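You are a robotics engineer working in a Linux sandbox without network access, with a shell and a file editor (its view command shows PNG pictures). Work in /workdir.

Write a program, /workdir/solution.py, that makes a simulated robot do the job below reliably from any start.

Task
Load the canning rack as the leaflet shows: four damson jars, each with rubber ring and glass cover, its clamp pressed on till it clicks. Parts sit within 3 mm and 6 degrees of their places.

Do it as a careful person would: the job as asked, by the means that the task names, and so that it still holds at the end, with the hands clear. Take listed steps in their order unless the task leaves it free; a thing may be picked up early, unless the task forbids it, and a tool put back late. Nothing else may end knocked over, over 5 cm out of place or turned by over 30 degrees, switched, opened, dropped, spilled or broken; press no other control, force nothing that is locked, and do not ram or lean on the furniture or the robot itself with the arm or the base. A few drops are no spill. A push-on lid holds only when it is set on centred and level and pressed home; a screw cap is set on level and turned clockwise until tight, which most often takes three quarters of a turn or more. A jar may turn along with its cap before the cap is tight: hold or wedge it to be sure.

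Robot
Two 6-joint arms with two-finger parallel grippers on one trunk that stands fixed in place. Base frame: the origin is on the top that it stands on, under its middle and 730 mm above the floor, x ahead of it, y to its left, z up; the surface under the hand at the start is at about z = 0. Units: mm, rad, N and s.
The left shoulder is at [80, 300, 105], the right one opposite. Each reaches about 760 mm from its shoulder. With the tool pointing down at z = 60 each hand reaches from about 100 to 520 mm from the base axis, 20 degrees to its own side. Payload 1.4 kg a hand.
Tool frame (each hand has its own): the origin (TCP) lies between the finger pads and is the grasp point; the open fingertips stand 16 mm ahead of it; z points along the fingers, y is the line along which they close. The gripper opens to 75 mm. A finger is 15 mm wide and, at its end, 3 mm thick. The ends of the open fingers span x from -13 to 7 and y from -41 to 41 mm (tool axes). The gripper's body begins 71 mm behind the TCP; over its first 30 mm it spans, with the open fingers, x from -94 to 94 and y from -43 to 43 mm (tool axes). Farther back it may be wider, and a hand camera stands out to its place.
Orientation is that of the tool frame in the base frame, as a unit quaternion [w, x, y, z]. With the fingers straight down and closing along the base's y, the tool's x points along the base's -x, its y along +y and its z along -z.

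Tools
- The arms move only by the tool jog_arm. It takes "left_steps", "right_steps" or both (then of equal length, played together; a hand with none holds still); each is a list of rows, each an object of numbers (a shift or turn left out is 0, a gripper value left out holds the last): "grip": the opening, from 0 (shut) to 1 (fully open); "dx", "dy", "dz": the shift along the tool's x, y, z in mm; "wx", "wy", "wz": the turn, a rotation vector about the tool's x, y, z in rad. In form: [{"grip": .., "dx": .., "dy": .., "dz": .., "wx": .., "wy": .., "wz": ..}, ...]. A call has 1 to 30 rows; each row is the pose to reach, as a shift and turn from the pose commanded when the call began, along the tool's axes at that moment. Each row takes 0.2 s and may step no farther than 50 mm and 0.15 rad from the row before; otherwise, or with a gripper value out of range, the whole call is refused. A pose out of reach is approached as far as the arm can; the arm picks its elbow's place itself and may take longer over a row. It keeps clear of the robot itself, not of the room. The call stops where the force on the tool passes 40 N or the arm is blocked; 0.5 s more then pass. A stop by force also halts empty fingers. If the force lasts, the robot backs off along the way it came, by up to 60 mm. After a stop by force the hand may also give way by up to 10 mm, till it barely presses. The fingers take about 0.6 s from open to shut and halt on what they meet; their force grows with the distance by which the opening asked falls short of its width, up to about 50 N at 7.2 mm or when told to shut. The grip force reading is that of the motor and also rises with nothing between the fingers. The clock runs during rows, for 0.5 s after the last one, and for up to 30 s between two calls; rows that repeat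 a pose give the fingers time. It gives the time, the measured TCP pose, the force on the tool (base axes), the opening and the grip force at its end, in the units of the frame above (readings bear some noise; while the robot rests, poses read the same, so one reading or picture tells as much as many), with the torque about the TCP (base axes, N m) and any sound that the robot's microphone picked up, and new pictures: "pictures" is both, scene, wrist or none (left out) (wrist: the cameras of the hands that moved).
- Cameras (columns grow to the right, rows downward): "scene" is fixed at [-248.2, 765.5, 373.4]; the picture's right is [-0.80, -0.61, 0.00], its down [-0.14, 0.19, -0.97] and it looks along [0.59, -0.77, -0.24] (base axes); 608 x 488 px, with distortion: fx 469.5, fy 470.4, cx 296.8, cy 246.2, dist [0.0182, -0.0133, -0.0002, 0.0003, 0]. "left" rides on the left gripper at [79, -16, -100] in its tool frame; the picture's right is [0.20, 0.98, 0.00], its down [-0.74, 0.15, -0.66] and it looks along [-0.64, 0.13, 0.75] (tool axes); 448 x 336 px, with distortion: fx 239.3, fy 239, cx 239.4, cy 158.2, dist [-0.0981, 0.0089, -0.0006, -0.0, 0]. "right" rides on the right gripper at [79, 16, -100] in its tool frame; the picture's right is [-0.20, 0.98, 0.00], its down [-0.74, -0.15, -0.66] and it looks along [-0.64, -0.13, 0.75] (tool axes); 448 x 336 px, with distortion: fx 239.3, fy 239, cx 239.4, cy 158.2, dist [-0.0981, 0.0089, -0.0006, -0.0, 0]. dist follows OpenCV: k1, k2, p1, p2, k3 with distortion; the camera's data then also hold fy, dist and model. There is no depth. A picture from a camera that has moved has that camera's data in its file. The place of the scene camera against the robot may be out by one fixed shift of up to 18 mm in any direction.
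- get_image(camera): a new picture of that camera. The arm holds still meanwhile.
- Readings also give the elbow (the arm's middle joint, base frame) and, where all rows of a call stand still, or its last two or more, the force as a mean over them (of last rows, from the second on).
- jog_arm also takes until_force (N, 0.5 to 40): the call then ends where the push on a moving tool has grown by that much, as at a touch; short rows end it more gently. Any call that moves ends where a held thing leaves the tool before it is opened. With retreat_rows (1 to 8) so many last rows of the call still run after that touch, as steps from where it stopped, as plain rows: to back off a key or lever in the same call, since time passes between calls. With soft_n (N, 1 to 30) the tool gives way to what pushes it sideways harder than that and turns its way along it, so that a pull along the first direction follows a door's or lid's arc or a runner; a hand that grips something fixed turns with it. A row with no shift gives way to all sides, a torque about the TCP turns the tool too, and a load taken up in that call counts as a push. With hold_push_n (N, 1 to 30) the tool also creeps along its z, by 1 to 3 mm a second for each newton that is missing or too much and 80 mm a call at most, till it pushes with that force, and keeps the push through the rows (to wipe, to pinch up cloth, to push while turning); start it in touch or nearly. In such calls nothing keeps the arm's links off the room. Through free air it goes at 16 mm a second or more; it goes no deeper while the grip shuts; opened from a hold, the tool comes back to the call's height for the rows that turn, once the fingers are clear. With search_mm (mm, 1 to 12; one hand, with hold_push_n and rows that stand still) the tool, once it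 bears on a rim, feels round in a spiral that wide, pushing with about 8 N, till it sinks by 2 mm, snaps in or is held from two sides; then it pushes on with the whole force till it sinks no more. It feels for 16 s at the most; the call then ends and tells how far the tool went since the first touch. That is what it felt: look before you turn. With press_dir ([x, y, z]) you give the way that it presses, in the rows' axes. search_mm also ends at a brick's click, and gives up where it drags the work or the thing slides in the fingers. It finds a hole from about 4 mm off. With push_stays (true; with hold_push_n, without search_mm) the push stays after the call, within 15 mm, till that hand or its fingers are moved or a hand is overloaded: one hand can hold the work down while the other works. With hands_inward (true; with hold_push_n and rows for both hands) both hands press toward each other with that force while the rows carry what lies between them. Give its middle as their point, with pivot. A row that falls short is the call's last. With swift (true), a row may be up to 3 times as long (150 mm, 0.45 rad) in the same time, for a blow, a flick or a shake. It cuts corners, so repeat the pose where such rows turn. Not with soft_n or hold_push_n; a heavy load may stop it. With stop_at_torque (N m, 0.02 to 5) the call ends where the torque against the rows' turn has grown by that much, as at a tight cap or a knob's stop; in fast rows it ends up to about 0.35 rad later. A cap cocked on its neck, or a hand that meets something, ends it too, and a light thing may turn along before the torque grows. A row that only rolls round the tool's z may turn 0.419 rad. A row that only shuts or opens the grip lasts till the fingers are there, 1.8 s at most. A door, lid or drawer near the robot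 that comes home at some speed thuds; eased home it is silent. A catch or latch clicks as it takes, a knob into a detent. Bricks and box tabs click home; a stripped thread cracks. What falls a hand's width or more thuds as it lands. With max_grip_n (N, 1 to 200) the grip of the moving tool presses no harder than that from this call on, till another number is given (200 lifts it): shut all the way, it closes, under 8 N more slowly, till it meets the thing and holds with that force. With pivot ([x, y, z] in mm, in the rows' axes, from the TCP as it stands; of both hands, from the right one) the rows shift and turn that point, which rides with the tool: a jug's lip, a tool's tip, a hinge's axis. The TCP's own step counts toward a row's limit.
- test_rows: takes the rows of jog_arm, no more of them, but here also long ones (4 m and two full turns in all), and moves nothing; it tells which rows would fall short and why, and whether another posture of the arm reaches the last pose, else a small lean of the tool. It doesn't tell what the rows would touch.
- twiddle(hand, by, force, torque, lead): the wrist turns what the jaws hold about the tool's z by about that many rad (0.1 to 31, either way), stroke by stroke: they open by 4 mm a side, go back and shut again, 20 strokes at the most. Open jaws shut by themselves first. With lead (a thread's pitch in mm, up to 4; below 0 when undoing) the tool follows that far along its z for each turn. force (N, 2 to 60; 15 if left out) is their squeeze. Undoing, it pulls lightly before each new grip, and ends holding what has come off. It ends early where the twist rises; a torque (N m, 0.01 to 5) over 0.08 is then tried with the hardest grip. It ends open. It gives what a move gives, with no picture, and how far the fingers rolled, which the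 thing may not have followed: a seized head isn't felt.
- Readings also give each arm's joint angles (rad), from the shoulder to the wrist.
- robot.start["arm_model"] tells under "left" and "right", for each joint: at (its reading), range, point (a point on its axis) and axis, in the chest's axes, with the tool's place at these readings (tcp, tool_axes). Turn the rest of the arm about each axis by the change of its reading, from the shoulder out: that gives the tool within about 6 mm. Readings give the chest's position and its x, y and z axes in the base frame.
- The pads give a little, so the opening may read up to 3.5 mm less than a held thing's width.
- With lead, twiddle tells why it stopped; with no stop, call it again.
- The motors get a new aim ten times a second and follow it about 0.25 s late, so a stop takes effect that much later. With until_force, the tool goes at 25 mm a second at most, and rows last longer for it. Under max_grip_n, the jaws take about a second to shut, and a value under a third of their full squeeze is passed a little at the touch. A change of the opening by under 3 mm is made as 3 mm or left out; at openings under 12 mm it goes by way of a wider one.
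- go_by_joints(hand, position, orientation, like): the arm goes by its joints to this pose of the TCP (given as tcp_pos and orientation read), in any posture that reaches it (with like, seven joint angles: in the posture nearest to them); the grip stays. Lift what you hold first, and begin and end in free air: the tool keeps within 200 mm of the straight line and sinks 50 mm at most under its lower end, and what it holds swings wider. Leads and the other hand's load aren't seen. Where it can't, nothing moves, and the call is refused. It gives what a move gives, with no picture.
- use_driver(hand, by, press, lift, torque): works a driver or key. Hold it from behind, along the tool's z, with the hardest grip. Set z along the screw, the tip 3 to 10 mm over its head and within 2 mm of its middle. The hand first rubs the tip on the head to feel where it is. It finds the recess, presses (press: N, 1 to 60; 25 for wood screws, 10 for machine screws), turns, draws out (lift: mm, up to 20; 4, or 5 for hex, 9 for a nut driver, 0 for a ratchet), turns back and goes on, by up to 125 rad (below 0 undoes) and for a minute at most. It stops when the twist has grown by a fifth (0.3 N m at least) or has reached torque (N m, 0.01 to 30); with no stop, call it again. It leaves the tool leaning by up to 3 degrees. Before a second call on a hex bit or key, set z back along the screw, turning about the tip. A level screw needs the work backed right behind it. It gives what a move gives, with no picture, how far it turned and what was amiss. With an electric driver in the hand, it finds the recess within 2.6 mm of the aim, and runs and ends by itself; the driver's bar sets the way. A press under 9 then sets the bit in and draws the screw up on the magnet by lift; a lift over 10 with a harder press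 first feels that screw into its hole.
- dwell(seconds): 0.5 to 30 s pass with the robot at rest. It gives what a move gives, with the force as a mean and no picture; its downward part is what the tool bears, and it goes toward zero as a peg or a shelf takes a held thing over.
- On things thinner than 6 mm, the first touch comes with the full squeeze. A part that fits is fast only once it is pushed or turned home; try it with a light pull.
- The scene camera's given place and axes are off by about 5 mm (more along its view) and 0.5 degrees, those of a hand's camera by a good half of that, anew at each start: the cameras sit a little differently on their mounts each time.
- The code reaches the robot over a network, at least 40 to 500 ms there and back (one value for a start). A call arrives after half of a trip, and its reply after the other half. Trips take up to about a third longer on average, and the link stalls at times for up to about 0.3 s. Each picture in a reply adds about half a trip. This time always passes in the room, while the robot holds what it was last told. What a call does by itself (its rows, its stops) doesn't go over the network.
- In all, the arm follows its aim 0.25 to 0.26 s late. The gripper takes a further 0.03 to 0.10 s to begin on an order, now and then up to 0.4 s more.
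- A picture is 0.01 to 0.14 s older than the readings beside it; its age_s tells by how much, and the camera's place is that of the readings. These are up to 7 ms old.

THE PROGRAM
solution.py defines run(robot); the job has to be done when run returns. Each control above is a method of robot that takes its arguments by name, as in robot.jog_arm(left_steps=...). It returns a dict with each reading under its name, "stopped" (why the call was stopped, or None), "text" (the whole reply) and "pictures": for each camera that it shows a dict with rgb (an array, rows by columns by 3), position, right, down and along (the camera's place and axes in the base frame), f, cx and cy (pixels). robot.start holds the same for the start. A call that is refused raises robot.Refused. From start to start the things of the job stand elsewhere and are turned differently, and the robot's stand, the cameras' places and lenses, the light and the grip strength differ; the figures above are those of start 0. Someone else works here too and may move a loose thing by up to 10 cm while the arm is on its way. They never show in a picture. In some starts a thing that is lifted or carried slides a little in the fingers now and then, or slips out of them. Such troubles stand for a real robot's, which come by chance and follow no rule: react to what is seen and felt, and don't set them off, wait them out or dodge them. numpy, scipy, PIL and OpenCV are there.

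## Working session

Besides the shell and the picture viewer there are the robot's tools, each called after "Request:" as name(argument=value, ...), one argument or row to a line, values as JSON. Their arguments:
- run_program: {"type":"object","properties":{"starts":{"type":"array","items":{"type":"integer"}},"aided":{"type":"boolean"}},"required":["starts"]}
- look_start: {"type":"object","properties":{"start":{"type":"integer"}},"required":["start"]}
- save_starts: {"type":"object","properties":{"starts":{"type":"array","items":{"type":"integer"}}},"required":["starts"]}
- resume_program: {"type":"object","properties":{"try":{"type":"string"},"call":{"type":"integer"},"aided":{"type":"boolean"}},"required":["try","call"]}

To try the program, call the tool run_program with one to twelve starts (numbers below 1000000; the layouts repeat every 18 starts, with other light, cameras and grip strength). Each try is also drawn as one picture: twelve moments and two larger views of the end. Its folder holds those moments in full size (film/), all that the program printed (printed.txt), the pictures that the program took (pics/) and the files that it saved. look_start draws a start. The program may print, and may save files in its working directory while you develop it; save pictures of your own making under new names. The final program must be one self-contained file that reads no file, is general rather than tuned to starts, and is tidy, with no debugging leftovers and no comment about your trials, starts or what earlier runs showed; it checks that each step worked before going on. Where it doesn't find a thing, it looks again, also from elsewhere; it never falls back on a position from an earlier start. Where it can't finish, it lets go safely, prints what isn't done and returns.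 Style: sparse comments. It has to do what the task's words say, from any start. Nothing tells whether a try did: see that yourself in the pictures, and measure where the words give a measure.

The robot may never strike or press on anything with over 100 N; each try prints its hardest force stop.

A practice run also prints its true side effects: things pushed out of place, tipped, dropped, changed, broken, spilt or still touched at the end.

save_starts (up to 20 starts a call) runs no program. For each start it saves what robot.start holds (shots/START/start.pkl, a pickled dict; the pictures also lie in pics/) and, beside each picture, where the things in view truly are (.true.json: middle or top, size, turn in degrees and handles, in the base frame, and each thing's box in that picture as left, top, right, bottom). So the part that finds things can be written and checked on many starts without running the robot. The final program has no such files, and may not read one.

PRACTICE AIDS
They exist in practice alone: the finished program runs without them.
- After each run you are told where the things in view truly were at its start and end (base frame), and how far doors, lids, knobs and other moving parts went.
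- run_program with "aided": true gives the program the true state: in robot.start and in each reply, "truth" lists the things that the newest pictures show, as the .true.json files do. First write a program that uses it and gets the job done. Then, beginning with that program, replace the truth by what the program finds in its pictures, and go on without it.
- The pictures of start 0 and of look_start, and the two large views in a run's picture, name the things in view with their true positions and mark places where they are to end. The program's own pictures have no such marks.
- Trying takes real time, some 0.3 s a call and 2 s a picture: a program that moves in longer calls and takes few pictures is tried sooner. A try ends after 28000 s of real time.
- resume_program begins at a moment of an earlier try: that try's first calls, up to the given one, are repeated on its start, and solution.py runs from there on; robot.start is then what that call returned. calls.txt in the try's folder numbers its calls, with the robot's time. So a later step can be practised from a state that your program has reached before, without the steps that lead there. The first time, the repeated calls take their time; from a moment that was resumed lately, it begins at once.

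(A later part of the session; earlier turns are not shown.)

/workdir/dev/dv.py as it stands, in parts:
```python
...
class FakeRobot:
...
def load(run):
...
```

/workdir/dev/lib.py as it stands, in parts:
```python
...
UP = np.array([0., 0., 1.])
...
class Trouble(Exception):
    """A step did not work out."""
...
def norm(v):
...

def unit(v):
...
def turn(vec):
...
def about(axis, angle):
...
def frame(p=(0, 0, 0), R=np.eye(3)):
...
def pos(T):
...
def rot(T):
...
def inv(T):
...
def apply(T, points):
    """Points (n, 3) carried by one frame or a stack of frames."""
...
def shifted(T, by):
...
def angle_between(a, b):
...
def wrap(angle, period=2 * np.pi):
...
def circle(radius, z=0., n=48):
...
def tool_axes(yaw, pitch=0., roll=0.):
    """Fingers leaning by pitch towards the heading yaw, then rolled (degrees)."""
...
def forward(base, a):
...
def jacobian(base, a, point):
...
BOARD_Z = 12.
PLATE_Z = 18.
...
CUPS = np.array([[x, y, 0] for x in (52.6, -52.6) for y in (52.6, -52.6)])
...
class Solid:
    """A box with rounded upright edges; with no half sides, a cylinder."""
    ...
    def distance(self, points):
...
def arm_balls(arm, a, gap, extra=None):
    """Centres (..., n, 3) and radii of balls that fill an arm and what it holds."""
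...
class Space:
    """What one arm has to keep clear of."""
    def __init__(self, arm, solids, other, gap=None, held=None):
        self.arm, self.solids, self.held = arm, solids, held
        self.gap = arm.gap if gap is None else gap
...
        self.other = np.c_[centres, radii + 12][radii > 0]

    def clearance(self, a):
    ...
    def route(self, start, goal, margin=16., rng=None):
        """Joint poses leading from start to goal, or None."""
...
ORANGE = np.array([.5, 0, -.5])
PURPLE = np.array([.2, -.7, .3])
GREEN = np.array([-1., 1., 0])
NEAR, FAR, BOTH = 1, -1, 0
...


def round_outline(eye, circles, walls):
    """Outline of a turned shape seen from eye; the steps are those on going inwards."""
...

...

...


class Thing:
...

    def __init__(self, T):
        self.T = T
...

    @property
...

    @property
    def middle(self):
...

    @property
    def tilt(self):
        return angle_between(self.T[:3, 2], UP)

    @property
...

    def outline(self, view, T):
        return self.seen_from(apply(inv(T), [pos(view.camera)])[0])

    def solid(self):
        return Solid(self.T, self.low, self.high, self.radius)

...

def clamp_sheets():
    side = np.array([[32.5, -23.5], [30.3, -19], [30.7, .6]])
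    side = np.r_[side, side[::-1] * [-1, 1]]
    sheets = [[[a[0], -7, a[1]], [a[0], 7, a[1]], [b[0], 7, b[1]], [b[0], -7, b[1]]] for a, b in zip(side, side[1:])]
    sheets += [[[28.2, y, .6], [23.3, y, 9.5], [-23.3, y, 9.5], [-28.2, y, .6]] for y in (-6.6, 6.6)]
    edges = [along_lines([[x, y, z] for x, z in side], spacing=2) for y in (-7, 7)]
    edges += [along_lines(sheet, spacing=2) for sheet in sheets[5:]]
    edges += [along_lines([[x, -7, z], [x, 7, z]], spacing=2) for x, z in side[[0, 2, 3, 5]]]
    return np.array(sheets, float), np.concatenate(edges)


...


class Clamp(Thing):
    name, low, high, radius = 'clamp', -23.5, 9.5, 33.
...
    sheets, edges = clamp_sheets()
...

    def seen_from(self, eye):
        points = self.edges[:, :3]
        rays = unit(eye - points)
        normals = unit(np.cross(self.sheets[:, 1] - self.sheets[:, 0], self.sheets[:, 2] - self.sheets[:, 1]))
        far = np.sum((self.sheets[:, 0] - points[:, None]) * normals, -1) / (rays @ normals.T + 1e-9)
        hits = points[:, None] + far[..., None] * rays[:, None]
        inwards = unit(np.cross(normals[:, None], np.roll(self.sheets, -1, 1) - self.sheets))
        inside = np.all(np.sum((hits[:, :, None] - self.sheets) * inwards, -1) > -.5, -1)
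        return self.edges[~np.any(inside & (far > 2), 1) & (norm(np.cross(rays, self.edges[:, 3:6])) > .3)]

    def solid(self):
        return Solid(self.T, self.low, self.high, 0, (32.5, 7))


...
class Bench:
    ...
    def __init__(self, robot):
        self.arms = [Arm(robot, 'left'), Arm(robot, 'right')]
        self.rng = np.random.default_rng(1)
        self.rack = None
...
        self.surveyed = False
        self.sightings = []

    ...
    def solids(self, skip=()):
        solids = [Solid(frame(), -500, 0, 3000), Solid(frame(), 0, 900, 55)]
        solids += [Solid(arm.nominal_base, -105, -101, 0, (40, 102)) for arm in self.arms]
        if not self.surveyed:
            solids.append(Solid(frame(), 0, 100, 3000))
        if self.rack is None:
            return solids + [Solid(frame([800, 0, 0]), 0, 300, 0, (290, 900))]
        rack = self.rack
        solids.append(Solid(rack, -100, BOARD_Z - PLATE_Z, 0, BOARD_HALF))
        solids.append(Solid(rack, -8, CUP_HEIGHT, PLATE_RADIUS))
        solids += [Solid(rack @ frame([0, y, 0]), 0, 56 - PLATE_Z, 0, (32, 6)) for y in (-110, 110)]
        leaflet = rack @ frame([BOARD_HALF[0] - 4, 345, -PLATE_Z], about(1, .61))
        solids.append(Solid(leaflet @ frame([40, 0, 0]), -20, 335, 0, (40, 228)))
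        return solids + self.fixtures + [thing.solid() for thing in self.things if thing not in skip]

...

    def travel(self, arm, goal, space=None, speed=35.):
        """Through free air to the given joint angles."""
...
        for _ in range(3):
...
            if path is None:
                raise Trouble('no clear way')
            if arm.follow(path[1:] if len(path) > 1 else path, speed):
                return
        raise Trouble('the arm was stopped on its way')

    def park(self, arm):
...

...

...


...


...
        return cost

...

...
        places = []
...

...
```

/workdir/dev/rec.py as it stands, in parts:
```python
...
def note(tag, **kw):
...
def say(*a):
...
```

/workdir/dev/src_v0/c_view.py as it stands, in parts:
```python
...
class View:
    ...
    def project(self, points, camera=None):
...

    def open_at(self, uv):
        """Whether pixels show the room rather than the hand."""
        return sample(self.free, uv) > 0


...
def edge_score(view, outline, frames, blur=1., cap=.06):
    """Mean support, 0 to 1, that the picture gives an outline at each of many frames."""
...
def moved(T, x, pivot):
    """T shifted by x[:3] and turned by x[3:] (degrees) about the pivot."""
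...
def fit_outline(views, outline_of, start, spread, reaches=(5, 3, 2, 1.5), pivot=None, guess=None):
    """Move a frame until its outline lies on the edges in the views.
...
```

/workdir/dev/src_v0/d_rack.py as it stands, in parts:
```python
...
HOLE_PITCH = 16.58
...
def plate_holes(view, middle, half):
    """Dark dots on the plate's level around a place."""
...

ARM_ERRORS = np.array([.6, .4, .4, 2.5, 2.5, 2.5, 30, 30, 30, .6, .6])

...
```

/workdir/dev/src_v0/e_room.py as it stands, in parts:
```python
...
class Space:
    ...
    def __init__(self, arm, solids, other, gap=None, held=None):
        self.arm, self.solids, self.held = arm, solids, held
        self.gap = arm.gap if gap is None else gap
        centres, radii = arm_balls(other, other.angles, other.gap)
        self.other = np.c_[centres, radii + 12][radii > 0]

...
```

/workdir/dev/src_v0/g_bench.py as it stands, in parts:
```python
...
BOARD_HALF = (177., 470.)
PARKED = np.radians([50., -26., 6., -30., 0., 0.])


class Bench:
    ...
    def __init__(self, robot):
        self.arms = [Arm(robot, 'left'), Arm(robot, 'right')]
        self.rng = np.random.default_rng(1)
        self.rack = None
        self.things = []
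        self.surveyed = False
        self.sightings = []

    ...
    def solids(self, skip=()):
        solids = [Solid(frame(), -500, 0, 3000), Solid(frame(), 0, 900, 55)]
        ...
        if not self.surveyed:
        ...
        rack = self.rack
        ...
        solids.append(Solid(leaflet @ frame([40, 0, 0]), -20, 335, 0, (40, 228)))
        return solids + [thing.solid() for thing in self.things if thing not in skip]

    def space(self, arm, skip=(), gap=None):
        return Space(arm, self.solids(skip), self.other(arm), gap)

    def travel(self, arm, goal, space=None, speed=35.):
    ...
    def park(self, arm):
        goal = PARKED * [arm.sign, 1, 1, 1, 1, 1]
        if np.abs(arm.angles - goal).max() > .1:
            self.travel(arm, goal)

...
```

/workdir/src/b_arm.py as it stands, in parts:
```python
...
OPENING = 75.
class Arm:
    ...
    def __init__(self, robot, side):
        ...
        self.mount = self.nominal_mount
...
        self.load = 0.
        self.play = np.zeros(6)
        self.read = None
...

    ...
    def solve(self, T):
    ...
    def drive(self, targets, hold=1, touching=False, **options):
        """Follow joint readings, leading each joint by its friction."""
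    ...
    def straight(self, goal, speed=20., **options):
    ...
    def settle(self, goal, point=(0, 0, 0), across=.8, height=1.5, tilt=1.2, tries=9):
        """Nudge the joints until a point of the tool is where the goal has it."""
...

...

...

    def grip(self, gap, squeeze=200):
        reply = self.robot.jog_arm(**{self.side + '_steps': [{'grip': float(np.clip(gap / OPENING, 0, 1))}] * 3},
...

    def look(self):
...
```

```bash
cd /workdir && cp -r src dev/src_v0 && python3 - <<'E'
import re
p='src/f_things.py';s=open(p).read()
a=s.index('class Thing:');b=s.index('def clamp_sheets')
s=s[:a]+'''class Holds:
    """Ways to take a part: tool frames in the part's frame, with the openings to come in with and costs."""

    def __init__(self, rows):
        tips, axes, self.gaps, self.costs = map(np.array, zip(*rows))
        self.frames = frame(tips - FINGERTIP * axes[..., 2], axes)


class Thing:
    turns = frame(R=about(2, np.arange(24) * np.pi / 12))

    def __init__(self, T):
        self.T = T
        self.seat = None

    @property
    def centre(self):
        return np.array([0, 0, (self.low + self.high) / 2])

    @property
    def middle(self):
        return apply(self.T, [self.centre])[0]

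    @property
    def tilt(self):
        return angle_between(self.T[:3, 2], UP)

    @property
    def corners(self):
        return np.r_[circle(self.radius, self.low, 12), circle(self.radius, self.high, 12)]

    def outline(self, view, T):
        return self.seen_from(apply(inv(T), [pos(view.camera)])[0])

    def solid(self):
        return Solid(self.T, self.low, self.high, self.radius)

    def resting(self, place, R):
        """Its frame when turned by R, with its middle over a point and its lowest corner on that point's level."""
        p = np.asarray(place, float) - R @ self.centre
        p[..., 2] = np.asarray(place)[..., 2] - (self.corners @ R.swapaxes(-1, -2))[..., 2].min(-1)
        return frame(p, R)


def jar_holds():
    for lean in (0, 10, 20, 30):
        R = tool_axes(0, lean)
        yield [0, 0, 60] + 14 * R[:, 2], R, OPENING, 0
    for lean in (-135, -112, -90, -68, -55, -50, -45, -40, -35, -20, 35, 40, 45, 50, 55, 68, 90, 112, 135):
        R = tool_axes(0, lean)
        yield [0, 0, 42 if abs(lean) < 60 else 34] + 11 * R[:, 2], R, OPENING, .3


class Jar(Thing):
    name, low, high, radius = 'jar', 0., 70., 29.
    holds, mass, squeeze, widths = Holds(jar_holds()), .15, 40, (51, 61)
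    rests = about(1, np.array([0.]))

    def seen_from(self, eye):
        circles = [(27.3, 0, NEAR if eye[2] > 0 else BOTH, PURPLE), (27.3, 58, NEAR, -PURPLE)]
        if eye[2] > 80:
            circles += [(19.8, 70, NEAR, PURPLE), (20.5, 61.5, FAR, PURPLE)]
        if eye[2] > 58:
            circles += [(27.3, 58, FAR, PURPLE)]
        return round_outline(eye, circles, [(27.3, 2, 56, PURPLE)])


def ring_holds():
    for lean, outer in product((0, 12, 24, 34), (-1, 1)):
        yield [0, 25.75 * outer, -2 + lean / 17], tool_axes(0, lean), 10, lean / 30


class Ring(Thing):
    name, low, high, radius = 'ring', 0., 2.5, 28.5
    holds, mass, squeeze, widths = Holds(ring_holds()), 0, 12, (2.5, 8)
    rests = about(1, np.array([0.]))

    def seen_from(self, eye):
        under, over = (0, 2.5) if eye[2] > 1 else (2.5, 0)
        return round_outline(eye, [(28.5, under, NEAR, ORANGE), (28.5, over, FAR, ORANGE),
                                   (23, over, NEAR, -ORANGE), (23, under, FAR, -ORANGE)], [])


def cover_holds():
    for lean in (0, 10, 20, 30, 40):
        R = tool_axes(0, lean)
        yield [0, 0, 6] + (4.5 - lean / 10) * R[:, 2], R, OPENING, lean / 60


class Cover(Thing):
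    name, low, high, radius = 'cover', 0., 11., 29.
    holds, mass, squeeze, widths = Holds(cover_holds()), .04, 30, (53, 61)
    rests = about(1, np.array([0.]))

    def seen_from(self, eye):
        under, over = (0, 10) if eye[2] > 5 else (10, 0)
        return round_outline(eye, [(29, under, NEAR, GREEN), (29, over, FAR, GREEN)], [(29, 1, 9, GREEN)])


'''+s[b:]
s=s.replace('''class Clamp(Thing):
    name, low, high, radius = 'clamp', -23.5, 9.5, 33.
    sheets, edges = clamp_sheets()
''','''def clamp_holds():
    for size, side in product((0, 12, 24, 36, 45, 54, 70, 90, 110, 126, 135, 144, 160, 180), (-1, 1)):
        if side > 0 or size % 180:
            R = tool_axes(90, side * size)
            yield [0, 0, -9] + 4 * abs(np.cos(np.radians(2 * size))) * R[:, 2], R, OPENING, .3
    for lean in (-24, -12, 0, 12, 24, 36):
        R = tool_axes(0, lean)
        yield [0, 0, 1] + 2 * R[:, 2], R, 32, 0


class Clamp(Thing):
    name, low, high, radius = 'clamp', -23.5, 9.5, 33.
    holds, mass, squeeze, widths = Holds(clamp_holds()), 0, 25, (9, 68)
    turns = frame(R=about(2, np.array([0, np.pi])))
    rests = np.r_[about(2, np.arange(6) * np.pi / 6), about(2, np.arange(12) * np.pi / 6) @ about(0, np.pi / 2)]
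    sheets, edges = clamp_sheets()
    corners = np.array([[x * s, y, z] for x, z in ((32.7, -23.5), (31.2, 1.2), (23.3, 9.5)) for s in (-1, 1) for y in (-7, 7)])
''')
s=s.replace("NEAR, FAR, BOTH = 1, -1, 0\n","NEAR, FAR, BOTH = 1, -1, 0\nFINGERTIP = 15.5\n")
open(p,'w').write(s)

p='src/g_bench.py';s=open(p).read()
s=s.replace("        self.things = []\n","        self.things, self.fixtures = [], []\n")
s=s.replace("return solids + [thing.solid()","return solids + self.fixtures + [thing.solid()")
s=s.replace('''    def space(self, arm, skip=(), gap=None):
        return Space(arm, self.solids(skip), self.other(arm), gap)
''','''    def space(self, arm, skip=(), gap=None, held=None):
        other = self.other(arm)
        return Space(arm, self.solids(skip), arm_balls(other, other.parked, OPENING), gap, held)
''')
s=s.replace('''        for _ in range(3):
            path = (space or self.space(arm)).route(arm.angles, goal, rng=self.rng)
''','''        other = self.other(arm)
        space = space or self.space(arm)
        space = Space(arm, space.solids, arm_balls(other, other.angles, other.gap), space.gap, space.held)
        for _ in range(3):
            path = space.route(arm.angles, goal, rng=self.rng)
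''')
s=s.replace('''        goal = PARKED * [arm.sign, 1, 1, 1, 1, 1]
        if np.abs(arm.angles - goal).max() > .1:
            self.travel(arm, goal)''','''        if np.abs(arm.angles - arm.parked).max() > .1:
            self.travel(arm, arm.parked)''')
s=s.replace("PARKED = np.radians([50., -26., 6., -30., 0., 0.])\n","")
open(p,'w').write(s)

p='src/e_room.py';s=open(p).read()
s=s.replace("        centres, radii = arm_balls(other, other.angles, other.gap)\n","        centres, radii = other\n")
open(p,'w').write(s)

p='src/b_arm.py';s=open(p).read()
s=s.replace("        self.load = 0.\n","        self.parked = np.radians([50. * s, -26, 6, -30, 0, 0])\n        self.load = 0.\n")
s=s.replace('''    def grip(self''','''    def above(self, goal, rise):
        """The pose from which the shoulder alone lowers the tool by about rise onto the goal."""
        a = self.solve(goal)
        a[1] -= rise / max(norm(jacobian(self.base, a, pos(goal))[:, 1]), 150)
        return forward(self.base, a)

    def sink(self, depth, **options):
        """Down by the shoulder alone, which keeps the other joints' friction out of it."""
        lever = max(norm(jacobian(self.base, self.angles, pos(self.pose))[:, 1]), 150)
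        steps = np.linspace(0, depth / lever, 2 + int(abs(depth) / 4))[1:]
        return self.drive(self.read + np.outer(steps, np.eye(6)[1]), **options)

    def grip(self''')
open(p,'w').write(s)
E
cat > src/h_plan.py <<'E'


# ----------------------------------------------------------------- planning

def way_out(tools):
    """The direction nearest to straight up in which open fingers slide off a part."""
    closing = tools[..., :3, 1]
    return unit(UP - closing[..., 2:] * closing)


def held_balls(thing, hold):
    """Balls that fill a held part, in the tool's frame."""
    points = apply(inv(hold), np.r_[thing.corners, [thing.centre]])
    return np.c_[points, np.r_[np.zeros(len(points) - 1), min(thing.radius, (thing.high - thing.low) / 2)]]


class Planner(Bench):
    def effort(self, arm, tools, gap, skip):
        """How awkward each tool frame is for an arm; infinite where it can't be had."""
        a, over = arm.solve(tools), arm.solve(shifted(tools, 30 * way_out(tools)))
        room = np.minimum(arm.room(a), arm.room(over) + .02)
        can = (room > .03) & (tools[..., 2, 2] < -.45)
        cost = np.full(room.shape, np.inf)
        if can.any():
            space = self.space(arm, skip, gap)
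            clear, a = np.minimum(space.clearance(a[can]), space.clearance(over[can]) - 3), a[can]
            cost[can] = np.where(clear > -.5, (angle_between(tools[can][:, :3, 2], -UP) / 50) ** 2 + .5 * a[:, 4] ** 2
                                 + .08 * a[:, 5] ** 2 + 2 * np.exp(-room[can] / .07) + np.exp(-clear / 2), np.inf)
        return cost

    def ways(self, arm, thing, frames):
        """For a part at each of some frames and for each hold: the least effort, and the tool frame for it."""
        holds = thing.holds
        tools = frames[:, None, None] @ thing.turns[:, None] @ holds.frames
        cost = np.empty(tools.shape[:3])
        for gap, k in product(set(holds.gaps), range(len(frames))):
            own = holds.gaps == gap
            cost[k][:, own] = self.effort(arm, tools[k][:, own], gap, [thing])
        best = cost.argmin(1)
        return cost.min(1) + holds.costs / 2, tools[np.arange(len(frames))[:, None], best, np.arange(best.shape[1])]

    def free_places(self, thing, count=8):
        """Well spread places on the board with room for a hand around them."""
        grid = apply(self.rack, list(product(np.arange(-135, 136, 15), np.arange(-420, 421, 15), [BOARD_Z - PLATE_Z])))
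        solids = self.solids([thing])
        room = np.min([s.distance(grid + [0, 0, 12]) for s in solids if s.distance(grid + [0, 0, 60]).max() > 200], 0)
        merit = np.minimum(room, 85) - norm(grid[:, :2] - [280, 0]) / 25
        places = []
        while len(places) < count and np.any(room > 46):
            places.append(grid[np.argmax(np.where(room > 46, merit, -np.inf))])
            room = np.where(norm(grid - places[-1]) < 75, 0, room)
        return np.array(places).reshape(-1, 3)

    def plan(self, thing, goal):
        """The first move that brings a part to its goal: arm, hold, tool frame, and where it is put down."""
        ends = [self.ways(arm, thing, np.array([thing.T, goal])) for arm in self.arms]
        first, last = np.array([cost for cost, _ in ends]).swapaxes(0, 1)
        total, stops = (first + last)[:, None], [goal]
        if total.min() > RELAY_COST + 1:
            relays = np.array([thing.resting(place, R) for place in self.free_places(thing) for R in thing.rests])
            if len(relays):
                at = np.array([self.ways(arm, thing, relays)[0] for arm in self.arms])
                onward = RELAY_COST + (at + last[:, None]).min((0, 2))
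                between = (at[:, :, None] + at[:, None]).min((0, 3))
                onward = np.minimum(onward, RELAY_COST + (between + onward).min(1))
                total = np.concatenate([total, first[:, None] + at + onward[:, None]], 1)
                stops += list(relays)
        side, stop, hold = np.unravel_index(total.argmin(), total.shape)
        if np.isinf(total.min()):
            raise Trouble(f'no way to take the {thing.name} there')
        return self.arms[side], hold, ends[side][1][0, hold], None if stop == 0 else stops[stop]
E
sed -i 's/^def way_out/RELAY_COST = 2.5\n\n\ndef way_out/' src/h_plan.py
cat > dev/p1.py <<'E'
import sys,json,glob,time
sys.path.insert(0,'/workdir/dev')
from dv import *
def truth(s):
    T={}
    for f in glob.glob(f'/workdir/shots/{s}/pics/*.true.json'):
        d=json.load(open(f));L=d if isinstance(d,list) else d.get('things',d)
        for t in L: T[t['name'],tuple(t['centre'])]=t
    return list(T.values())
RACK={0:(377,-100),6:(377,-100),7:(377,-100),17:(377,-100),1:(327,-50),8:(327,-50),2:(377,0),4:(377,0),5:(377,0),15:(377,0),3:(377,100),9:(377,-200),10:(377,-200),11:(377,-200),16:(377,-200),12:(377,50),14:(377,50),13:(377,-50)}
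if __name__=='__main__':
  for s in (0,3,9):
    for t in truth(s):
        if t['name']=='damson jar' or 'clamp' in t['name']: print(s,t)
E
cat src/*.py > dev/lib.py; python3 dev/p1.py
```

```text
0 {'name': 'damson jar', 'centre': [183.0, 224.0, 40.0], 'size': [58.0, 58.0, 70.0], 'yaw': 38.0, 'tilt': 16, 'foot_top_z': [-4.0, 85.0]}
0 {'name': 'damson jar', 'centre': [148.0, -60.0, 28.0], 'size': [58.0, 58.0, 70.0], 'yaw': 82.0, 'tilt': 88, 'foot_top_z': [-14.0, 69.0]}
0 {'name': 'damson jar', 'centre': [405.0, 87.0, 47.0], 'size': [58.0, 58.0, 70.0], 'yaw': -143.0, 'tilt': 0, 'foot_top_z': [12.0, 82.0], 'box': [-17, -4, 46, 99]}
0 {'name': 'damson jar', 'centre': [495.0, 296.0, 47.0], 'size': [58.0, 58.0, 70.0], 'yaw': -84.0, 'tilt': 0, 'foot_top_z': [12.0, 82.0], 'box': [189, 137, 249, 217]}
0 {'name': 'spring clamp', 'centre': [219.0, -491.0, 19.0], 'size': [66.0, 14.0, 33.0], 'yaw': 157.0, 'tilt': 90, 'foot_top_z': [12.0, 26.0]}
0 {'name': 'spring clamp', 'centre': [369.0, -476.0, 19.0], 'size': [66.0, 14.0, 33.0], 'yaw': -55.0, 'tilt': 90, 'foot_top_z': [12.0, 26.0]}
0 {'name': 'spring clamp', 'centre': [548.0, -433.0, 17.0], 'size': [66.0, 14.0, 33.0], 'yaw': 2.0, 'tilt': 91, 'foot_top_z': [0.0, 35.0]}
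0 {'name': 'spring clamp', 'centre': [461.0, -389.0, 19.0], 'size': [66.0, 14.0, 33.0], 'yaw': 85.0, 'tilt': 90, 'foot_top_z': [12.0, 26.0]}
3 {'name': 'damson jar', 'centre': [150.0, 50.0, 28.0], 'size': [58.0, 58.0, 70.0], 'yaw': -86.0, 'tilt': 88, 'foot_top_z': [-14.0, 70.0]}
3 {'name': 'damson jar', 'centre': [143.0, 382.0, 28.0], 'size': [58.0, 58.0, 70.0], 'yaw': 94.0, 'tilt': 88, 'foot_top_z': [-14.0, 69.0], 'box': [24, -40, 125, 38]}
3 {'name': 'damson jar', 'centre': [392.0, 295.0, 47.0], 'size': [58.0, 58.0, 70.0], 'yaw': -81.0, 'tilt': 0, 'foot_top_z': [12.0, 82.0], 'box': [2, 157, 75, 223]}
3 {'name': 'damson jar', 'centre': [413.0, 410.0, 47.0], 'size': [58.0, 58.0, 70.0], 'yaw': 86.0, 'tilt': 0, 'foot_top_z': [12.0, 82.0]}
3 {'name': 'spring clamp', 'centre': [205.0, -376.0, 17.0], 'size': [66.0, 14.0, 33.0], 'yaw': 10.0, 'tilt': 180, 'foot_top_z': [0.0, 33.0]}
3 {'name': 'spring clamp', 'centre': [517.0, -250.0, 19.0], 'size': [66.0, 14.0, 33.0], 'yaw': 117.0, 'tilt': 90, 'foot_top_z': [12.0, 26.0]}
3 {'name': 'spring clamp', 'centre': [570.0, -82.0, 17.0], 'size': [66.0, 14.0, 33.0], 'yaw': 112.0, 'tilt': 180, 'foot_top_z': [0.0, 33.0]}
3 {'name': 'spring clamp', 'centre': [535.0, 42.0, 19.0], 'size': [66.0, 14.0, 33.0], 'yaw': 146.0, 'tilt': 90, 'foot_top_z': [12.0, 26.0]}
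9 {'name': 'damson jar', 'centre': [151.0, 275.0, 28.0], 'size': [58.0, 58.0, 70.0], 'yaw': -91.0, 'tilt': 88, 'foot_top_z': [-9.0, 66.0]}
9 {'name': 'damson jar', 'centre': [145.0, 128.0, 28.0], 'size': [58.0, 58.0, 70.0], 'yaw': -88.0, 'tilt': 88, 'foot_top_z': [-14.0, 70.0]}
9 {'name': 'damson jar', 'centre': [375.0, -13.0, 47.0], 'size': [58.0, 58.0, 70.0], 'yaw': -165.0, 'tilt': 0, 'foot_top_z': [12.0, 82.0]}
9 {'name': 'damson jar', 'centre': [392.0, 95.0, 47.0], 'size': [58.0, 58.0, 70.0], 'yaw': -69.0, 'tilt': 0, 'foot_top_z': [12.0, 82.0], 'box': [-14, -30, 42, 64]}
9 {'name': 'spring clamp', 'centre': [176.0, -604.0, 7.0], 'size': [66.0, 14.0, 33.0], 'yaw': -88.0, 'tilt': 90, 'foot_top_z': [0.0, 14.0]}
9 {'name': 'spring clamp', 'centre': [332.0, -595.0, 29.0], 'size': [66.0, 14.0, 33.0], 'yaw': -90.0, 'tilt': 0, 'foot_top_z': [12.0, 45.0]}
9 {'name': 'spring clamp', 'centre': [460.0, -569.0, 19.0], 'size': [66.0, 14.0, 33.0], 'yaw': 100.0, 'tilt': 90, 'foot_top_z': [12.0, 26.0]}
9 {'name': 'spring clamp', 'centre': [535.0, -566.0, 19.0], 'size': [66.0, 14.0, 33.0], 'yaw': 166.0, 'tilt': 90, 'foot_top_z': [12.0, 26.0]}
```

```bash
cd /workdir && cat > dev/p2.py <<'E'
from p1 import *
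def world(s,flip=1):
    st=pickle.load(open(f'/workdir/shots/{s}/start.pkl','rb'));B=Planner(FakeRobot(st));B.surveyed=True
    B.rack=frame([*RACK[s],PLATE_Z]);rx,ry=RACK[s]
    def at(K,c,R): t=K(None);t.T=frame(np.array(c)-R@t.centre,R);B.things.append(t);return t
    for t in truth(s):
        c=np.array(t['centre'])
        if t['name']=='damson jar':
            d=np.array([0,1.,0]) if c[1]>ry+470 and c[0]>250 else np.array([-1.,0,0])
            at(Jar,c,turn(np.cross(UP,d)*np.radians(t['tilt'])))
        if t['name']=='spring clamp':
            at(Clamp,c,about(2,np.radians(t['yaw']))@about(0,np.radians(t['tilt']*flip)))
    for x,y in product((-85,15),(-190,-285)): at(Ring,[rx+x,ry+y,27.25],np.eye(3));B.fixtures.append(Solid(frame([rx+x,ry+y,0]),12,31,21.3))
    for x,y in (-85,395),(15,395),(115,295),(115,195): at(Cover,[rx+x,ry+y,28.5],np.eye(3));B.fixtures.append(Solid(frame([rx+x,ry+y,0]),12,26,19))
    return B
def sim(s,flip=1,kinds=(Jar,Ring,Cover,Clamp)):
    B=world(s,flip)
    for K,z in ((Jar,0),(Ring,65),(Cover,67.5),(Clamp,78.5)):
        for t,cup in zip([t for t in B.things if type(t) is K],CUPS):
            goal=B.rack@frame(cup+[0,0,z],about(2,np.pi/2));txt=f'{s} {K.name} {t.middle.round()} {t.tilt:.0f} -> {pos(goal).round()}:'
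            if K is Ring:
                t.T=shifted(t.T,[0,0,8])
            t0=time.time()
            for k in range(4 if K in kinds else 0):
                try: arm,h,tool,stop=B.plan(t,goal)
                except Trouble as e: txt+=' FAIL';break
                txt+=f' | {arm.side[0]} gap{t.holds.gaps[h]:.0f} lean {angle_between(tool[:3,2],-UP):.0f}'
                c,tl=B.ways(arm,t,np.array([t.T,goal if stop is None else stop]));txt+=f'->{angle_between(tl[1,h][:3,2],-UP):.0f} c{c[:,h].round(1)}'
                if stop is None: break
                t.T=stop;txt+=f' at {t.middle.round()} {t.tilt:.0f}'
            t.T=goal
            if K in kinds: print(txt,f'{time.time()-t0:.0f}s',flush=True)
if __name__=='__main__':
    for s in map(int,sys.argv[1:]): sim(s)
E
cd dev && (python3 p2.py 3 > /tmp/a.txt & python3 p2.py 9 > /tmp/b.txt; wait; cat /tmp/a.txt /tmp/b.txt | sed 's/  */ /g; s/\. / /g; s/\.\]/]/g')
```

```text
3 jar [150 50 28] 88 -> [430 153 18]: FAIL 2s
3 jar [143 382 28] 88 -> [430 47 18]: FAIL 1s
3 jar [392 295 47] 0 -> [324 153 18]: | l gap75 lean 10->10 c[0 0] 1s
3 jar [413 410 47] 0 -> [324 47 18]: | l gap75 lean 10->10 c[0.1 0.1] 1s
3 ring [292 -90 27] 0 -> [430 153 83]: FAIL 1s
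3 ring [ 292 -185 27] 0 -> [430 47 83]: FAIL 1s
3 ring [392 -90 27] 0 -> [324 153 83]: FAIL 1s
3 ring [ 392 -185 27] 0 -> [324 47 83]: FAIL 1s
3 cover [292 495 28] 0 -> [430 153 86]: | l gap75 lean 10->10 c[0.1 0.3] 0s
3 cover [392 495 28] 0 -> [430 47 86]: | l gap75 lean 20->20 c[0.3 0.4] 0s
3 cover [492 395 28] 0 -> [324 153 86]: | l gap75 lean 10->10 c[0.1 0.2] 0s
3 cover [492 295 28] 0 -> [324 47 86]: | l gap75 lean 10->10 c[0.1 0.2] 0s
3 clamp [ 205 -376 17] 180 -> [430 153 96]: | r gap75 lean 45->45 c[1.6 1.3] at [242 250 19] 90 | l gap75 lean 45->45 c[1.6 2.3] 4s
3 clamp [ 517 -250 19] 90 -> [430 47 96]: | r gap75 lean 20->20 c[0.7 1 ] at [ 272 -290 19] 90 | r gap75 lean 45->45 c[1.5 2.5] 4s
3 clamp [570 -82 17] 180 -> [324 153 96]: | r gap75 lean 45->45 c[1.2 1.5] at [ 272 -290 19] 90 | r gap75 lean 36->54 c[1.2 1.8] 2s
3 clamp [535 42 19] 90 -> [324 47 96]: FAIL 2s
9 jar [151 275 28] 88 -> [ 430 -147 18]: FAIL 2s
9 jar [145 128 28] 88 -> [ 430 -253 18]: | l gap75 lean 45->45 c[1.4 1 ] at [242 -80 47] 0 | r gap75 lean 10->10 c[0 0.1] 3s
9 jar [375 -13 47] 0 -> [ 324 -147 18]: | r gap75 lean 10->10 c[0.1 0 ] 1s
9 jar [392 95 47] 0 -> [ 324 -253 18]: | r gap75 lean 20->20 c[0.4 0.2] 1s
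9 ring [ 292 -390 27] 0 -> [ 430 -147 83]: FAIL 1s
9 ring [ 292 -485 27] 0 -> [ 430 -253 83]: FAIL 1s
9 ring [ 392 -390 27] 0 -> [ 324 -147 83]: FAIL 1s
9 ring [ 392 -485 27] 0 -> [ 324 -253 83]: FAIL 1s
9 cover [292 195 28] 0 -> [ 430 -147 86]: | r gap75 lean 30->30 c[0.6 0.6] 0s
9 cover [392 195 28] 0 -> [ 430 -253 86]: | r gap75 lean 40->40 c[1 1] 0s
9 cover [492 95 28] 0 -> [ 324 -147 86]: | l gap75 lean 30->30 c[0.6 0.6] 0s
9 cover [492 -5 28] 0 -> [ 324 -253 86]: | r gap75 lean 20->20 c[0.3 0.3] 0s
9 clamp [ 176 -604 7] 90 -> [ 430 -147 96]: | r gap75 lean 45->45 c[1.7 2.3] 3s
9 clamp [ 332 -595 29] 0 -> [ 430 -253 96]: | r gap75 lean 12->12 c[0.3 0.2] 0s
9 clamp [ 460 -569 19] 90 -> [ 324 -147 96]: | r gap75 lean 20->20 c[0.8 0.7] at [287 -5 19] 90 | l gap75 lean 45->45 c[1.8 1.4] 3s
9 clamp [ 535 -566 19] 90 -> [ 324 -253 96]: FAIL 3s
```

```bash
cd /workdir/dev && cat > p3.py <<'E'
from p2 import *
for s in (0,2,3,5,6,8,9,10,12,14):
    B=world(s)
    for t in B.things:
        if type(t) is Jar and t.tilt>60:
            for arm in B.arms:
                c,tl=B.ways(arm,t,np.array([t.T]))
                le=[int(round(np.degrees(np.arctan2(G[0,2],-G[2,2])))) for G in t.holds.frames]
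                print(s,t.middle.round(),arm.side[0],{l:round(x,1) for l,x in zip(le,c[0].tolist()) if x<99})
B=world(3);t=Jar(None);t.T=t.resting(np.array([250,-20,12.]),np.eye(3))
for arm in B.arms:
    c,tl=B.ways(arm,t,np.array([t.T]));print('up',{l:round(x,1) for l,x in zip(le,c[0].tolist()) if x<99})
E
python3 p3.py
```

```text
0 [148. -60.  28.] l {-112: 0.7, -90: 0.3, -68: 1.3, 112: 1.4}
0 [148. -60.  28.] r {-112: 0.5, -90: 0.4, 90: 0.7}
2 [147. 124.  28.] l {-112: 0.5, -90: 0.2, -68: 0.5, -55: 0.9, -50: 1.1, -45: 1.5, -40: 1.9, -35: 3.0, 45: 1.4, 50: 1.2, 55: 1.1, 68: 0.7, 90: 0.6}
2 [147. 124.  28.] r {-112: 0.7, -90: 0.4, -68: 0.6, 112: 1.3}
3 [150.  50.  28.] l {-112: 0.5, -90: 0.4, 90: 0.7}
3 [150.  50.  28.] r {-112: 0.7, -90: 0.3, -68: 1.3, 90: 1.3, 112: 1.5}
3 [143. 382.  28.] l {-135: 2.4, -112: 0.5, -90: 0.4, -68: 0.7}
3 [143. 382.  28.] r {}
5 [143.  69.  28.] l {-112: 0.5, -90: 0.4, 90: 0.6}
5 [143.  69.  28.] r {-112: 0.7, -90: 0.3, -68: 0.6, 112: 1.2}
6 [140. -45.  28.] l {-112: 0.6, -90: 0.4, -68: 1.4, 112: 1.3}
6 [140. -45.  28.] r {-112: 0.5, -90: 0.6, 112: 2.1}
8 [103.  95.  28.] l {-112: 0.5, -90: 0.4, -68: 0.7, -55: 1.2, -50: 2.2, 90: 0.5, 112: 1.7}
8 [103.  95.  28.] r {-112: 0.7, -90: 0.3, 112: 0.8}
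9 [151. 275.  28.] l {-112: 0.7}
9 [151. 275.  28.] r {}
9 [145. 128.  28.] l {-112: 0.5, -90: 0.2, -68: 0.5, -55: 0.9, -50: 1.1, -45: 1.5, -40: 1.9, 45: 1.4, 50: 1.2, 55: 1.1, 68: 0.7, 90: 0.6}
9 [145. 128.  28.] r {-112: 0.8, -90: 0.4, -68: 0.6, 112: 1.3}
10 [443. 337.  28.] l {-112: 0.6, -90: 0.4, -68: 0.7, -55: 1.3, -50: 2.0, 45: 1.4, 50: 1.2, 55: 1.0, 68: 0.5, 90: 0.3, 112: 0.7, 135: 1.8}
10 [443. 337.  28.] r {}
12 [143. 449.  28.] l {-112: 0.5, -90: 0.2, -68: 0.5, -55: 0.9, -50: 1.1, -45: 1.4, -40: 1.8, -35: 2.2, 40: 1.4, 45: 1.2, 50: 1.0, 55: 0.8, 68: 0.5, 90: 0.7}
12 [143. 449.  28.] r {}
12 [144.  70.  28.] l {-112: 0.5, -90: 0.4, 90: 0.7}
12 [144.  70.  28.] r {-112: 0.7, -90: 0.3, -68: 0.5, 112: 1.2}
14 [148. 444.  28.] l {-112: 0.5, -90: 0.2, -68: 0.5, -55: 0.9, -50: 1.1, -45: 1.4, -40: 1.7, -35: 2.1, 40: 1.4, 45: 1.2, 50: 1.0, 55: 0.9, 68: 0.6, 90: 0.7}
14 [148. 444.  28.] r {}
14 [147. 241.  28.] l {-135: 2.5, -112: 0.5, -90: 0.4, -68: 0.7}
14 [147. 241.  28.] r {}
up {0: 0.3, 10: 0.1, 20: 0.2, 30: 0.4, -45: 1.5, -40: 1.3, -35: 1.0, -20: 0.6, 35: 0.6, 40: 0.8, 45: 1.0, 50: 1.2, 55: 1.4}
up {0: 0.1, 10: 0.0, 20: 0.2, 30: 0.4, -50: 1.7, -45: 1.4, -40: 1.2, -35: 1.0, -20: 0.5, 35: 0.6, 40: 0.8, 45: 1.0, 50: 1.2, 55: 1.4}
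```

```bash
cd /workdir && python3 - <<'E'
p='src/f_things.py';s=open(p).read()
s=s.replace('''(51, 61)
    rests = about(1, np.array([0.]))''','''(51, 61)
    rests = np.r_[[np.eye(3)], about(2, np.arange(8) * np.pi / 4) @ about(1, np.radians(88))]''')
s=s.replace('''        yield [0, 0, 1] + 2 * R[:, 2], R, 32, 0
''','''        yield [0, 0, 1] + 2 * R[:, 2], R, 32, 0
    for lean, side in product((-36, -24, 0, 12, 24, 36, 44), (-1, 1)):
        R = about(0, side * np.pi / 2) @ tool_axes(0, lean)
        yield [0, 0, 4.8] + 4 * abs(np.cos(np.radians(2 * lean))) * R[:, 2], R, 28, 1
''')
open(p,'w').write(s)
p='src/d_rack.py';s=open(p).read()
s=s.replace('''ARM_ERRORS =''','''def track_rack(view, expected):
    """The rack's frame from a few of the plate's holes, given that it is within 6 mm of the expected one."""
    dots = plate_holes(view, pos(expected), 115)
    dots = np.c_[dots, np.full(len(dots), PLATE_Z)]
    own = apply(inv(expected), dots)[:, :2]
    off = wrap(own, HOLE_PITCH)
    votes = (norm(off[:, None] - off) < 1.3) & (norm(own) < 108) & (norm(off) < 6.5)
    if len(dots) == 0 or votes.sum(1).max() < max(8, len(dots) / 5):
        return None
    good = votes[votes.sum(1).argmax()]
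    points, uv = np.c_[own - off, np.zeros(len(own))][good], view.project(dots[good])
    spread = np.array([5, 5, 1, .3, .3, .5])
    fit = least_squares(lambda x: np.r_[(view.project(apply(moved(expected, x * spread, pos(expected)), points))
                                         - uv).ravel() / .5, x], np.zeros(6), loss='soft_l1')
    return moved(expected, fit.x * spread, pos(expected))


ARM_ERRORS =''')
open(p,'w').write(s)
p='src/c_view.py';s=open(p).read()
s=s.replace('''    def open_at(self''','''    def without(self, points):
        """This view with the part of the picture that some points span left out."""
        view = copy(self)
        view.free = self.free.copy()
        hull = cv2.convexHull(np.round(np.clip(self.project(points), -999, 999)).astype(np.int32))
        cv2.fillConvexPoly(view.free, hull, 0)
        cv2.polylines(view.free, [hull], True, 0, 5)
        return view

    def open_at(self''')
open(p,'w').write(s)
E
cat > src/i_hands.py <<'E'


# ------------------------------------------------------- taking and placing

def grid_shifts(reach, step):
    g = np.arange(-reach, reach + .01, step)
    return np.array([[x, y, 0] for x in g for y in g if np.hypot(x, y) <= reach + .5])


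def locate(thing, view, reach=10., spread=None):
    """Where a resting part lies in a view, near where it is thought to be, and how well it fits."""
    shifts = grid_shifts(reach, 1.25)
    scores = edge_score(view, thing.outline(view, thing.T), shifted(thing.T, shifts), 1.2)
    start = shifted(thing.T, shifts[np.argmax(scores - .002 * norm(shifts))])
    spread = [2, 2, .15, .05, .05, 2] if spread is None else spread
    return fit_outline([view], thing.outline, start, spread, (3, 2, 1.5), thing.middle)


def in_hand(thing, hold, view):
    """The hold as the camera shows it, and how well that fits."""
    T, axes = view.tool @ inv(hold), rot(view.tool)
    ways = np.zeros((6, 6))
    ways[:3, :3], ways[3:, 3:] = axes, axes
    slips = np.array(list(product(np.arange(-6, 6.1, 1.5), [0], np.arange(-4.5, 9.1, 1.5), [0], range(-12, 13, 4), [0])))
    frames = moved(T, slips @ ways.T, pos(view.tool))
    scores = edge_score(view, thing.outline(view, T), frames, 1.2) - .006 * norm(slips * [1, 1, 1, 1, .5, 1])
    T, share = fit_outline([view], thing.outline, T, ways * thing.slack, (3, 2, 1.5), pos(view.tool),
                           ways @ slips[scores.argmax()])
    return inv(T) @ view.tool, share


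class Hands(Planner):
    def hover(self, arm, tool, space, rise):
        """Brings the hand to a pose over a tool frame, no higher than it can reach."""
        for part in (1, .85, .7):
            over = shifted(tool, part * rise * way_out(tool))
            a = arm.solve(over)
            if arm.room(a) > -.02 and space.clearance(a) > 0:
                self.park(self.other(arm))
                self.travel(arm, a, space)
                arm.settle(over, across=2.5, height=3, tilt=2, tries=2)
                return over
        raise Trouble('no room for the hand')

    def depth_in(self, thing, tool):
        """How far the open fingers have to rise to clear a part."""
        up = way_out(tool)
        tips = apply(tool, [[x, 0, FINGERTIP] for x in (-6.5, 6.5)])
        return (apply(thing.T, thing.corners) @ up).max() - (tips @ up).min()

    def approach(self, arm, thing, tool, gap):
        """Brings open fingers to a tool frame at a part, going by a look from just above."""
        hold = inv(thing.T) @ tool
        if abs(arm.gap - gap) > 3:
            arm.grip(gap)
        depth = min(self.depth_in(thing, tool), thing.high - thing.low + 8)
        for _ in range(3):
            self.hover(arm, thing.T @ hold, self.space(arm), depth + 20)
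            view = arm.look()
            T, share = locate(thing, view)
            say('locate', thing.name, share, 'moved', pos(T) - pos(thing.T), 'to', pos(T))
            note('fit', n=view.n, kind=thing.name, T=T)
            if share < thing.sure:
                raise Missing(thing)
            shift = norm(pos(T) - pos(thing.T))
            thing.T = T
            if shift < 5:
                break
        tool = thing.T @ hold
        for left in (depth + 3, depth / 2, 0):
            goal = shifted(tool, left * way_out(tool))
            if not arm.straight(goal, 10):
                raise Trouble('the hand met something')
            arm.settle(goal, (0, 0, 10), across=.9, height=1.2 if left == 0 else 2.5, tilt=1.5, tries=5)
        return depth

    def take(self, arm, thing, tool, gap):
        """Takes a part up and returns the hold."""
        depth = self.approach(arm, thing, tool, gap)
        wanted = inv(thing.T) @ arm.pose
        hold = inv(thing.T) @ arm.pose
        planned = inv(tool) @ tool
        arm.grip(0, thing.squeeze)
        return hold
E
python3 - <<'E'
import sys
sys.path.insert(0,'/workdir/dev')
from dv import *
REC,N=load('012_start2');T={}
for n,k,d in REC:
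    for t in d.get('truth') or []: T[t['name'],tuple(t['centre'])]=t
for t in T.values(): print(t['name'],t['centre'],t['tilt'],t['yaw'],t['size'])
E
grep -n STATE runs/014_start2/out.txt | cut -c1-30; sed -n 1,45p runs/014_start2/calls.txt | cut -c1-100 | tail -12
```

```text
damson jar [147.0, 124.0, 28.0] 88 91.0 [58.0, 58.0, 70.0]
rubber sealing ring [292.0, -190.0, 27.0] 0 -90.0 [57.0, 56.0, 2.0]
glass jar cover [292.0, 395.0, 29.0] 0 -90.0 [58.0, 58.0, 11.0]
rubber sealing ring [292.0, -285.0, 27.0] 0 -90.0 [57.0, 56.0, 2.0]
glass jar cover [392.0, 395.0, 29.0] 0 -90.0 [58.0, 58.0, 11.0]
damson jar [392.0, 195.0, 47.0] 0 -81.0 [58.0, 58.0, 70.0]
rubber sealing ring [392.0, -190.0, 27.0] 0 -90.0 [57.0, 56.0, 2.0]
glass jar cover [492.0, 295.0, 29.0] 0 -90.0 [58.0, 58.0, 11.0]
damson jar [369.0, 305.0, 47.0] 0 -69.0 [58.0, 58.0, 70.0]
rubber sealing ring [392.0, -285.0, 27.0] 0 -90.0 [57.0, 56.0, 2.0]
glass jar cover [492.0, 195.0, 29.0] 0 -90.0 [58.0, 58.0, 11.0]
spring clamp [237.0, -346.0, 19.0] 90 150.0 [66.0, 14.0, 33.0]
spring clamp [491.0, -453.0, 19.0] 90 135.0 [66.0, 14.0, 33.0]
spring clamp [503.0, -146.0, 19.0] 90 -173.0 [66.0, 14.0, 33.0]
spring clamp [516.0, -299.0, 19.0] 90 -179.0 [66.0, 14.0, 33.0]
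canning leaflet [651.0, 355.0, 133.0] 0 -90.0 [420.0, 193.0, 265.0]
canning rack [377.0, 0.0, 34.0] 0 -90.0 [231.0, 224.0, 44.0]
damson jar [175.0, 226.0, 35.0] 0 -51.0 [58.0, 58.0, 70.0]
damson jar [392.0, 194.0, 47.0] 1 -81.0 [58.0, 58.0, 70.0]
damson jar [385.0, 197.0, 72.0] 3 -81.0 [58.0, 58.0, 70.0]
damson jar [325.0, 49.0, 81.0] 2 -107.0 [58.0, 58.0, 70.0]
damson jar [323.0, 56.0, 78.0] 3 -107.0 [58.0, 58.0, 70.0]
damson jar [326.0, 52.0, 78.0] 2 -107.0 [58.0, 58.0, 70.0]
damson jar [324.0, 54.0, 78.0] 2 -107.0 [58.0, 58.0, 70.0]
damson jar [325.0, 53.0, 78.0] 2 -107.0 [58.0, 58.0, 70.0]
damson jar [327.0, 52.0, 68.0] 2 -106.0 [58.0, 58.0, 70.0]
damson jar [328.0, 52.0, 68.0] 2 -106.0 [58.0, 58.0, 70.0]
damson jar [326.0, 51.0, 60.0] 1 -106.0 [58.0, 58.0, 70.0]
damson jar [325.0, 52.0, 55.0] 2 -107.0 [58.0, 58.0, 70.0]
damson jar [326.0, 52.0, 53.0] 0 -107.0 [58.0, 58.0, 70.0]
rubber sealing ring [292.0, -189.0, 27.0] 0 -90.0 [57.0, 56.0, 2.0]
rubber sealing ring [293.0, -189.0, 27.0] 0 -90.0 [57.0, 56.0, 2.0]
damson jar [326.0, 53.0, 53.0] 0 -107.0 [58.0, 58.0, 70.0]
damson jar [336.0, 48.0, 57.0] 62 -107.0 [58.0, 58.0, 70.0]
glass jar cover [293.0, 394.0, 29.0] 0 -90.0 [58.0, 58.0, 11.0]
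glass jar cover [292.0, 393.0, 29.0] 0 -90.0 [58.0, 58.0, 11.0]
damson jar [337.0, 49.0, 57.0] 64 -105.0 [58.0, 58.0, 70.0]
tank stopper [13.0, -275.0, -294.0] 2 0.0 [42.0, 12.0, 94.0]
3:[38] STATE [[[-0.00021, 0.00
28:[180] STATE [[[-0.00021, 0.
34 72.9 s jog_arm
35 76.8 s jog_arm
36 77.8 s jog_arm
37 78.8 s jog_arm
38 79.8 s jog_arm
39 81.0 s jog_arm
40 81.1 s get_image
41 82.8 s jog_arm
42 83.8 s jog_arm
43 84.8 s jog_arm
44 85.8 s jog_arm
45 87.8 s jog_arm
```

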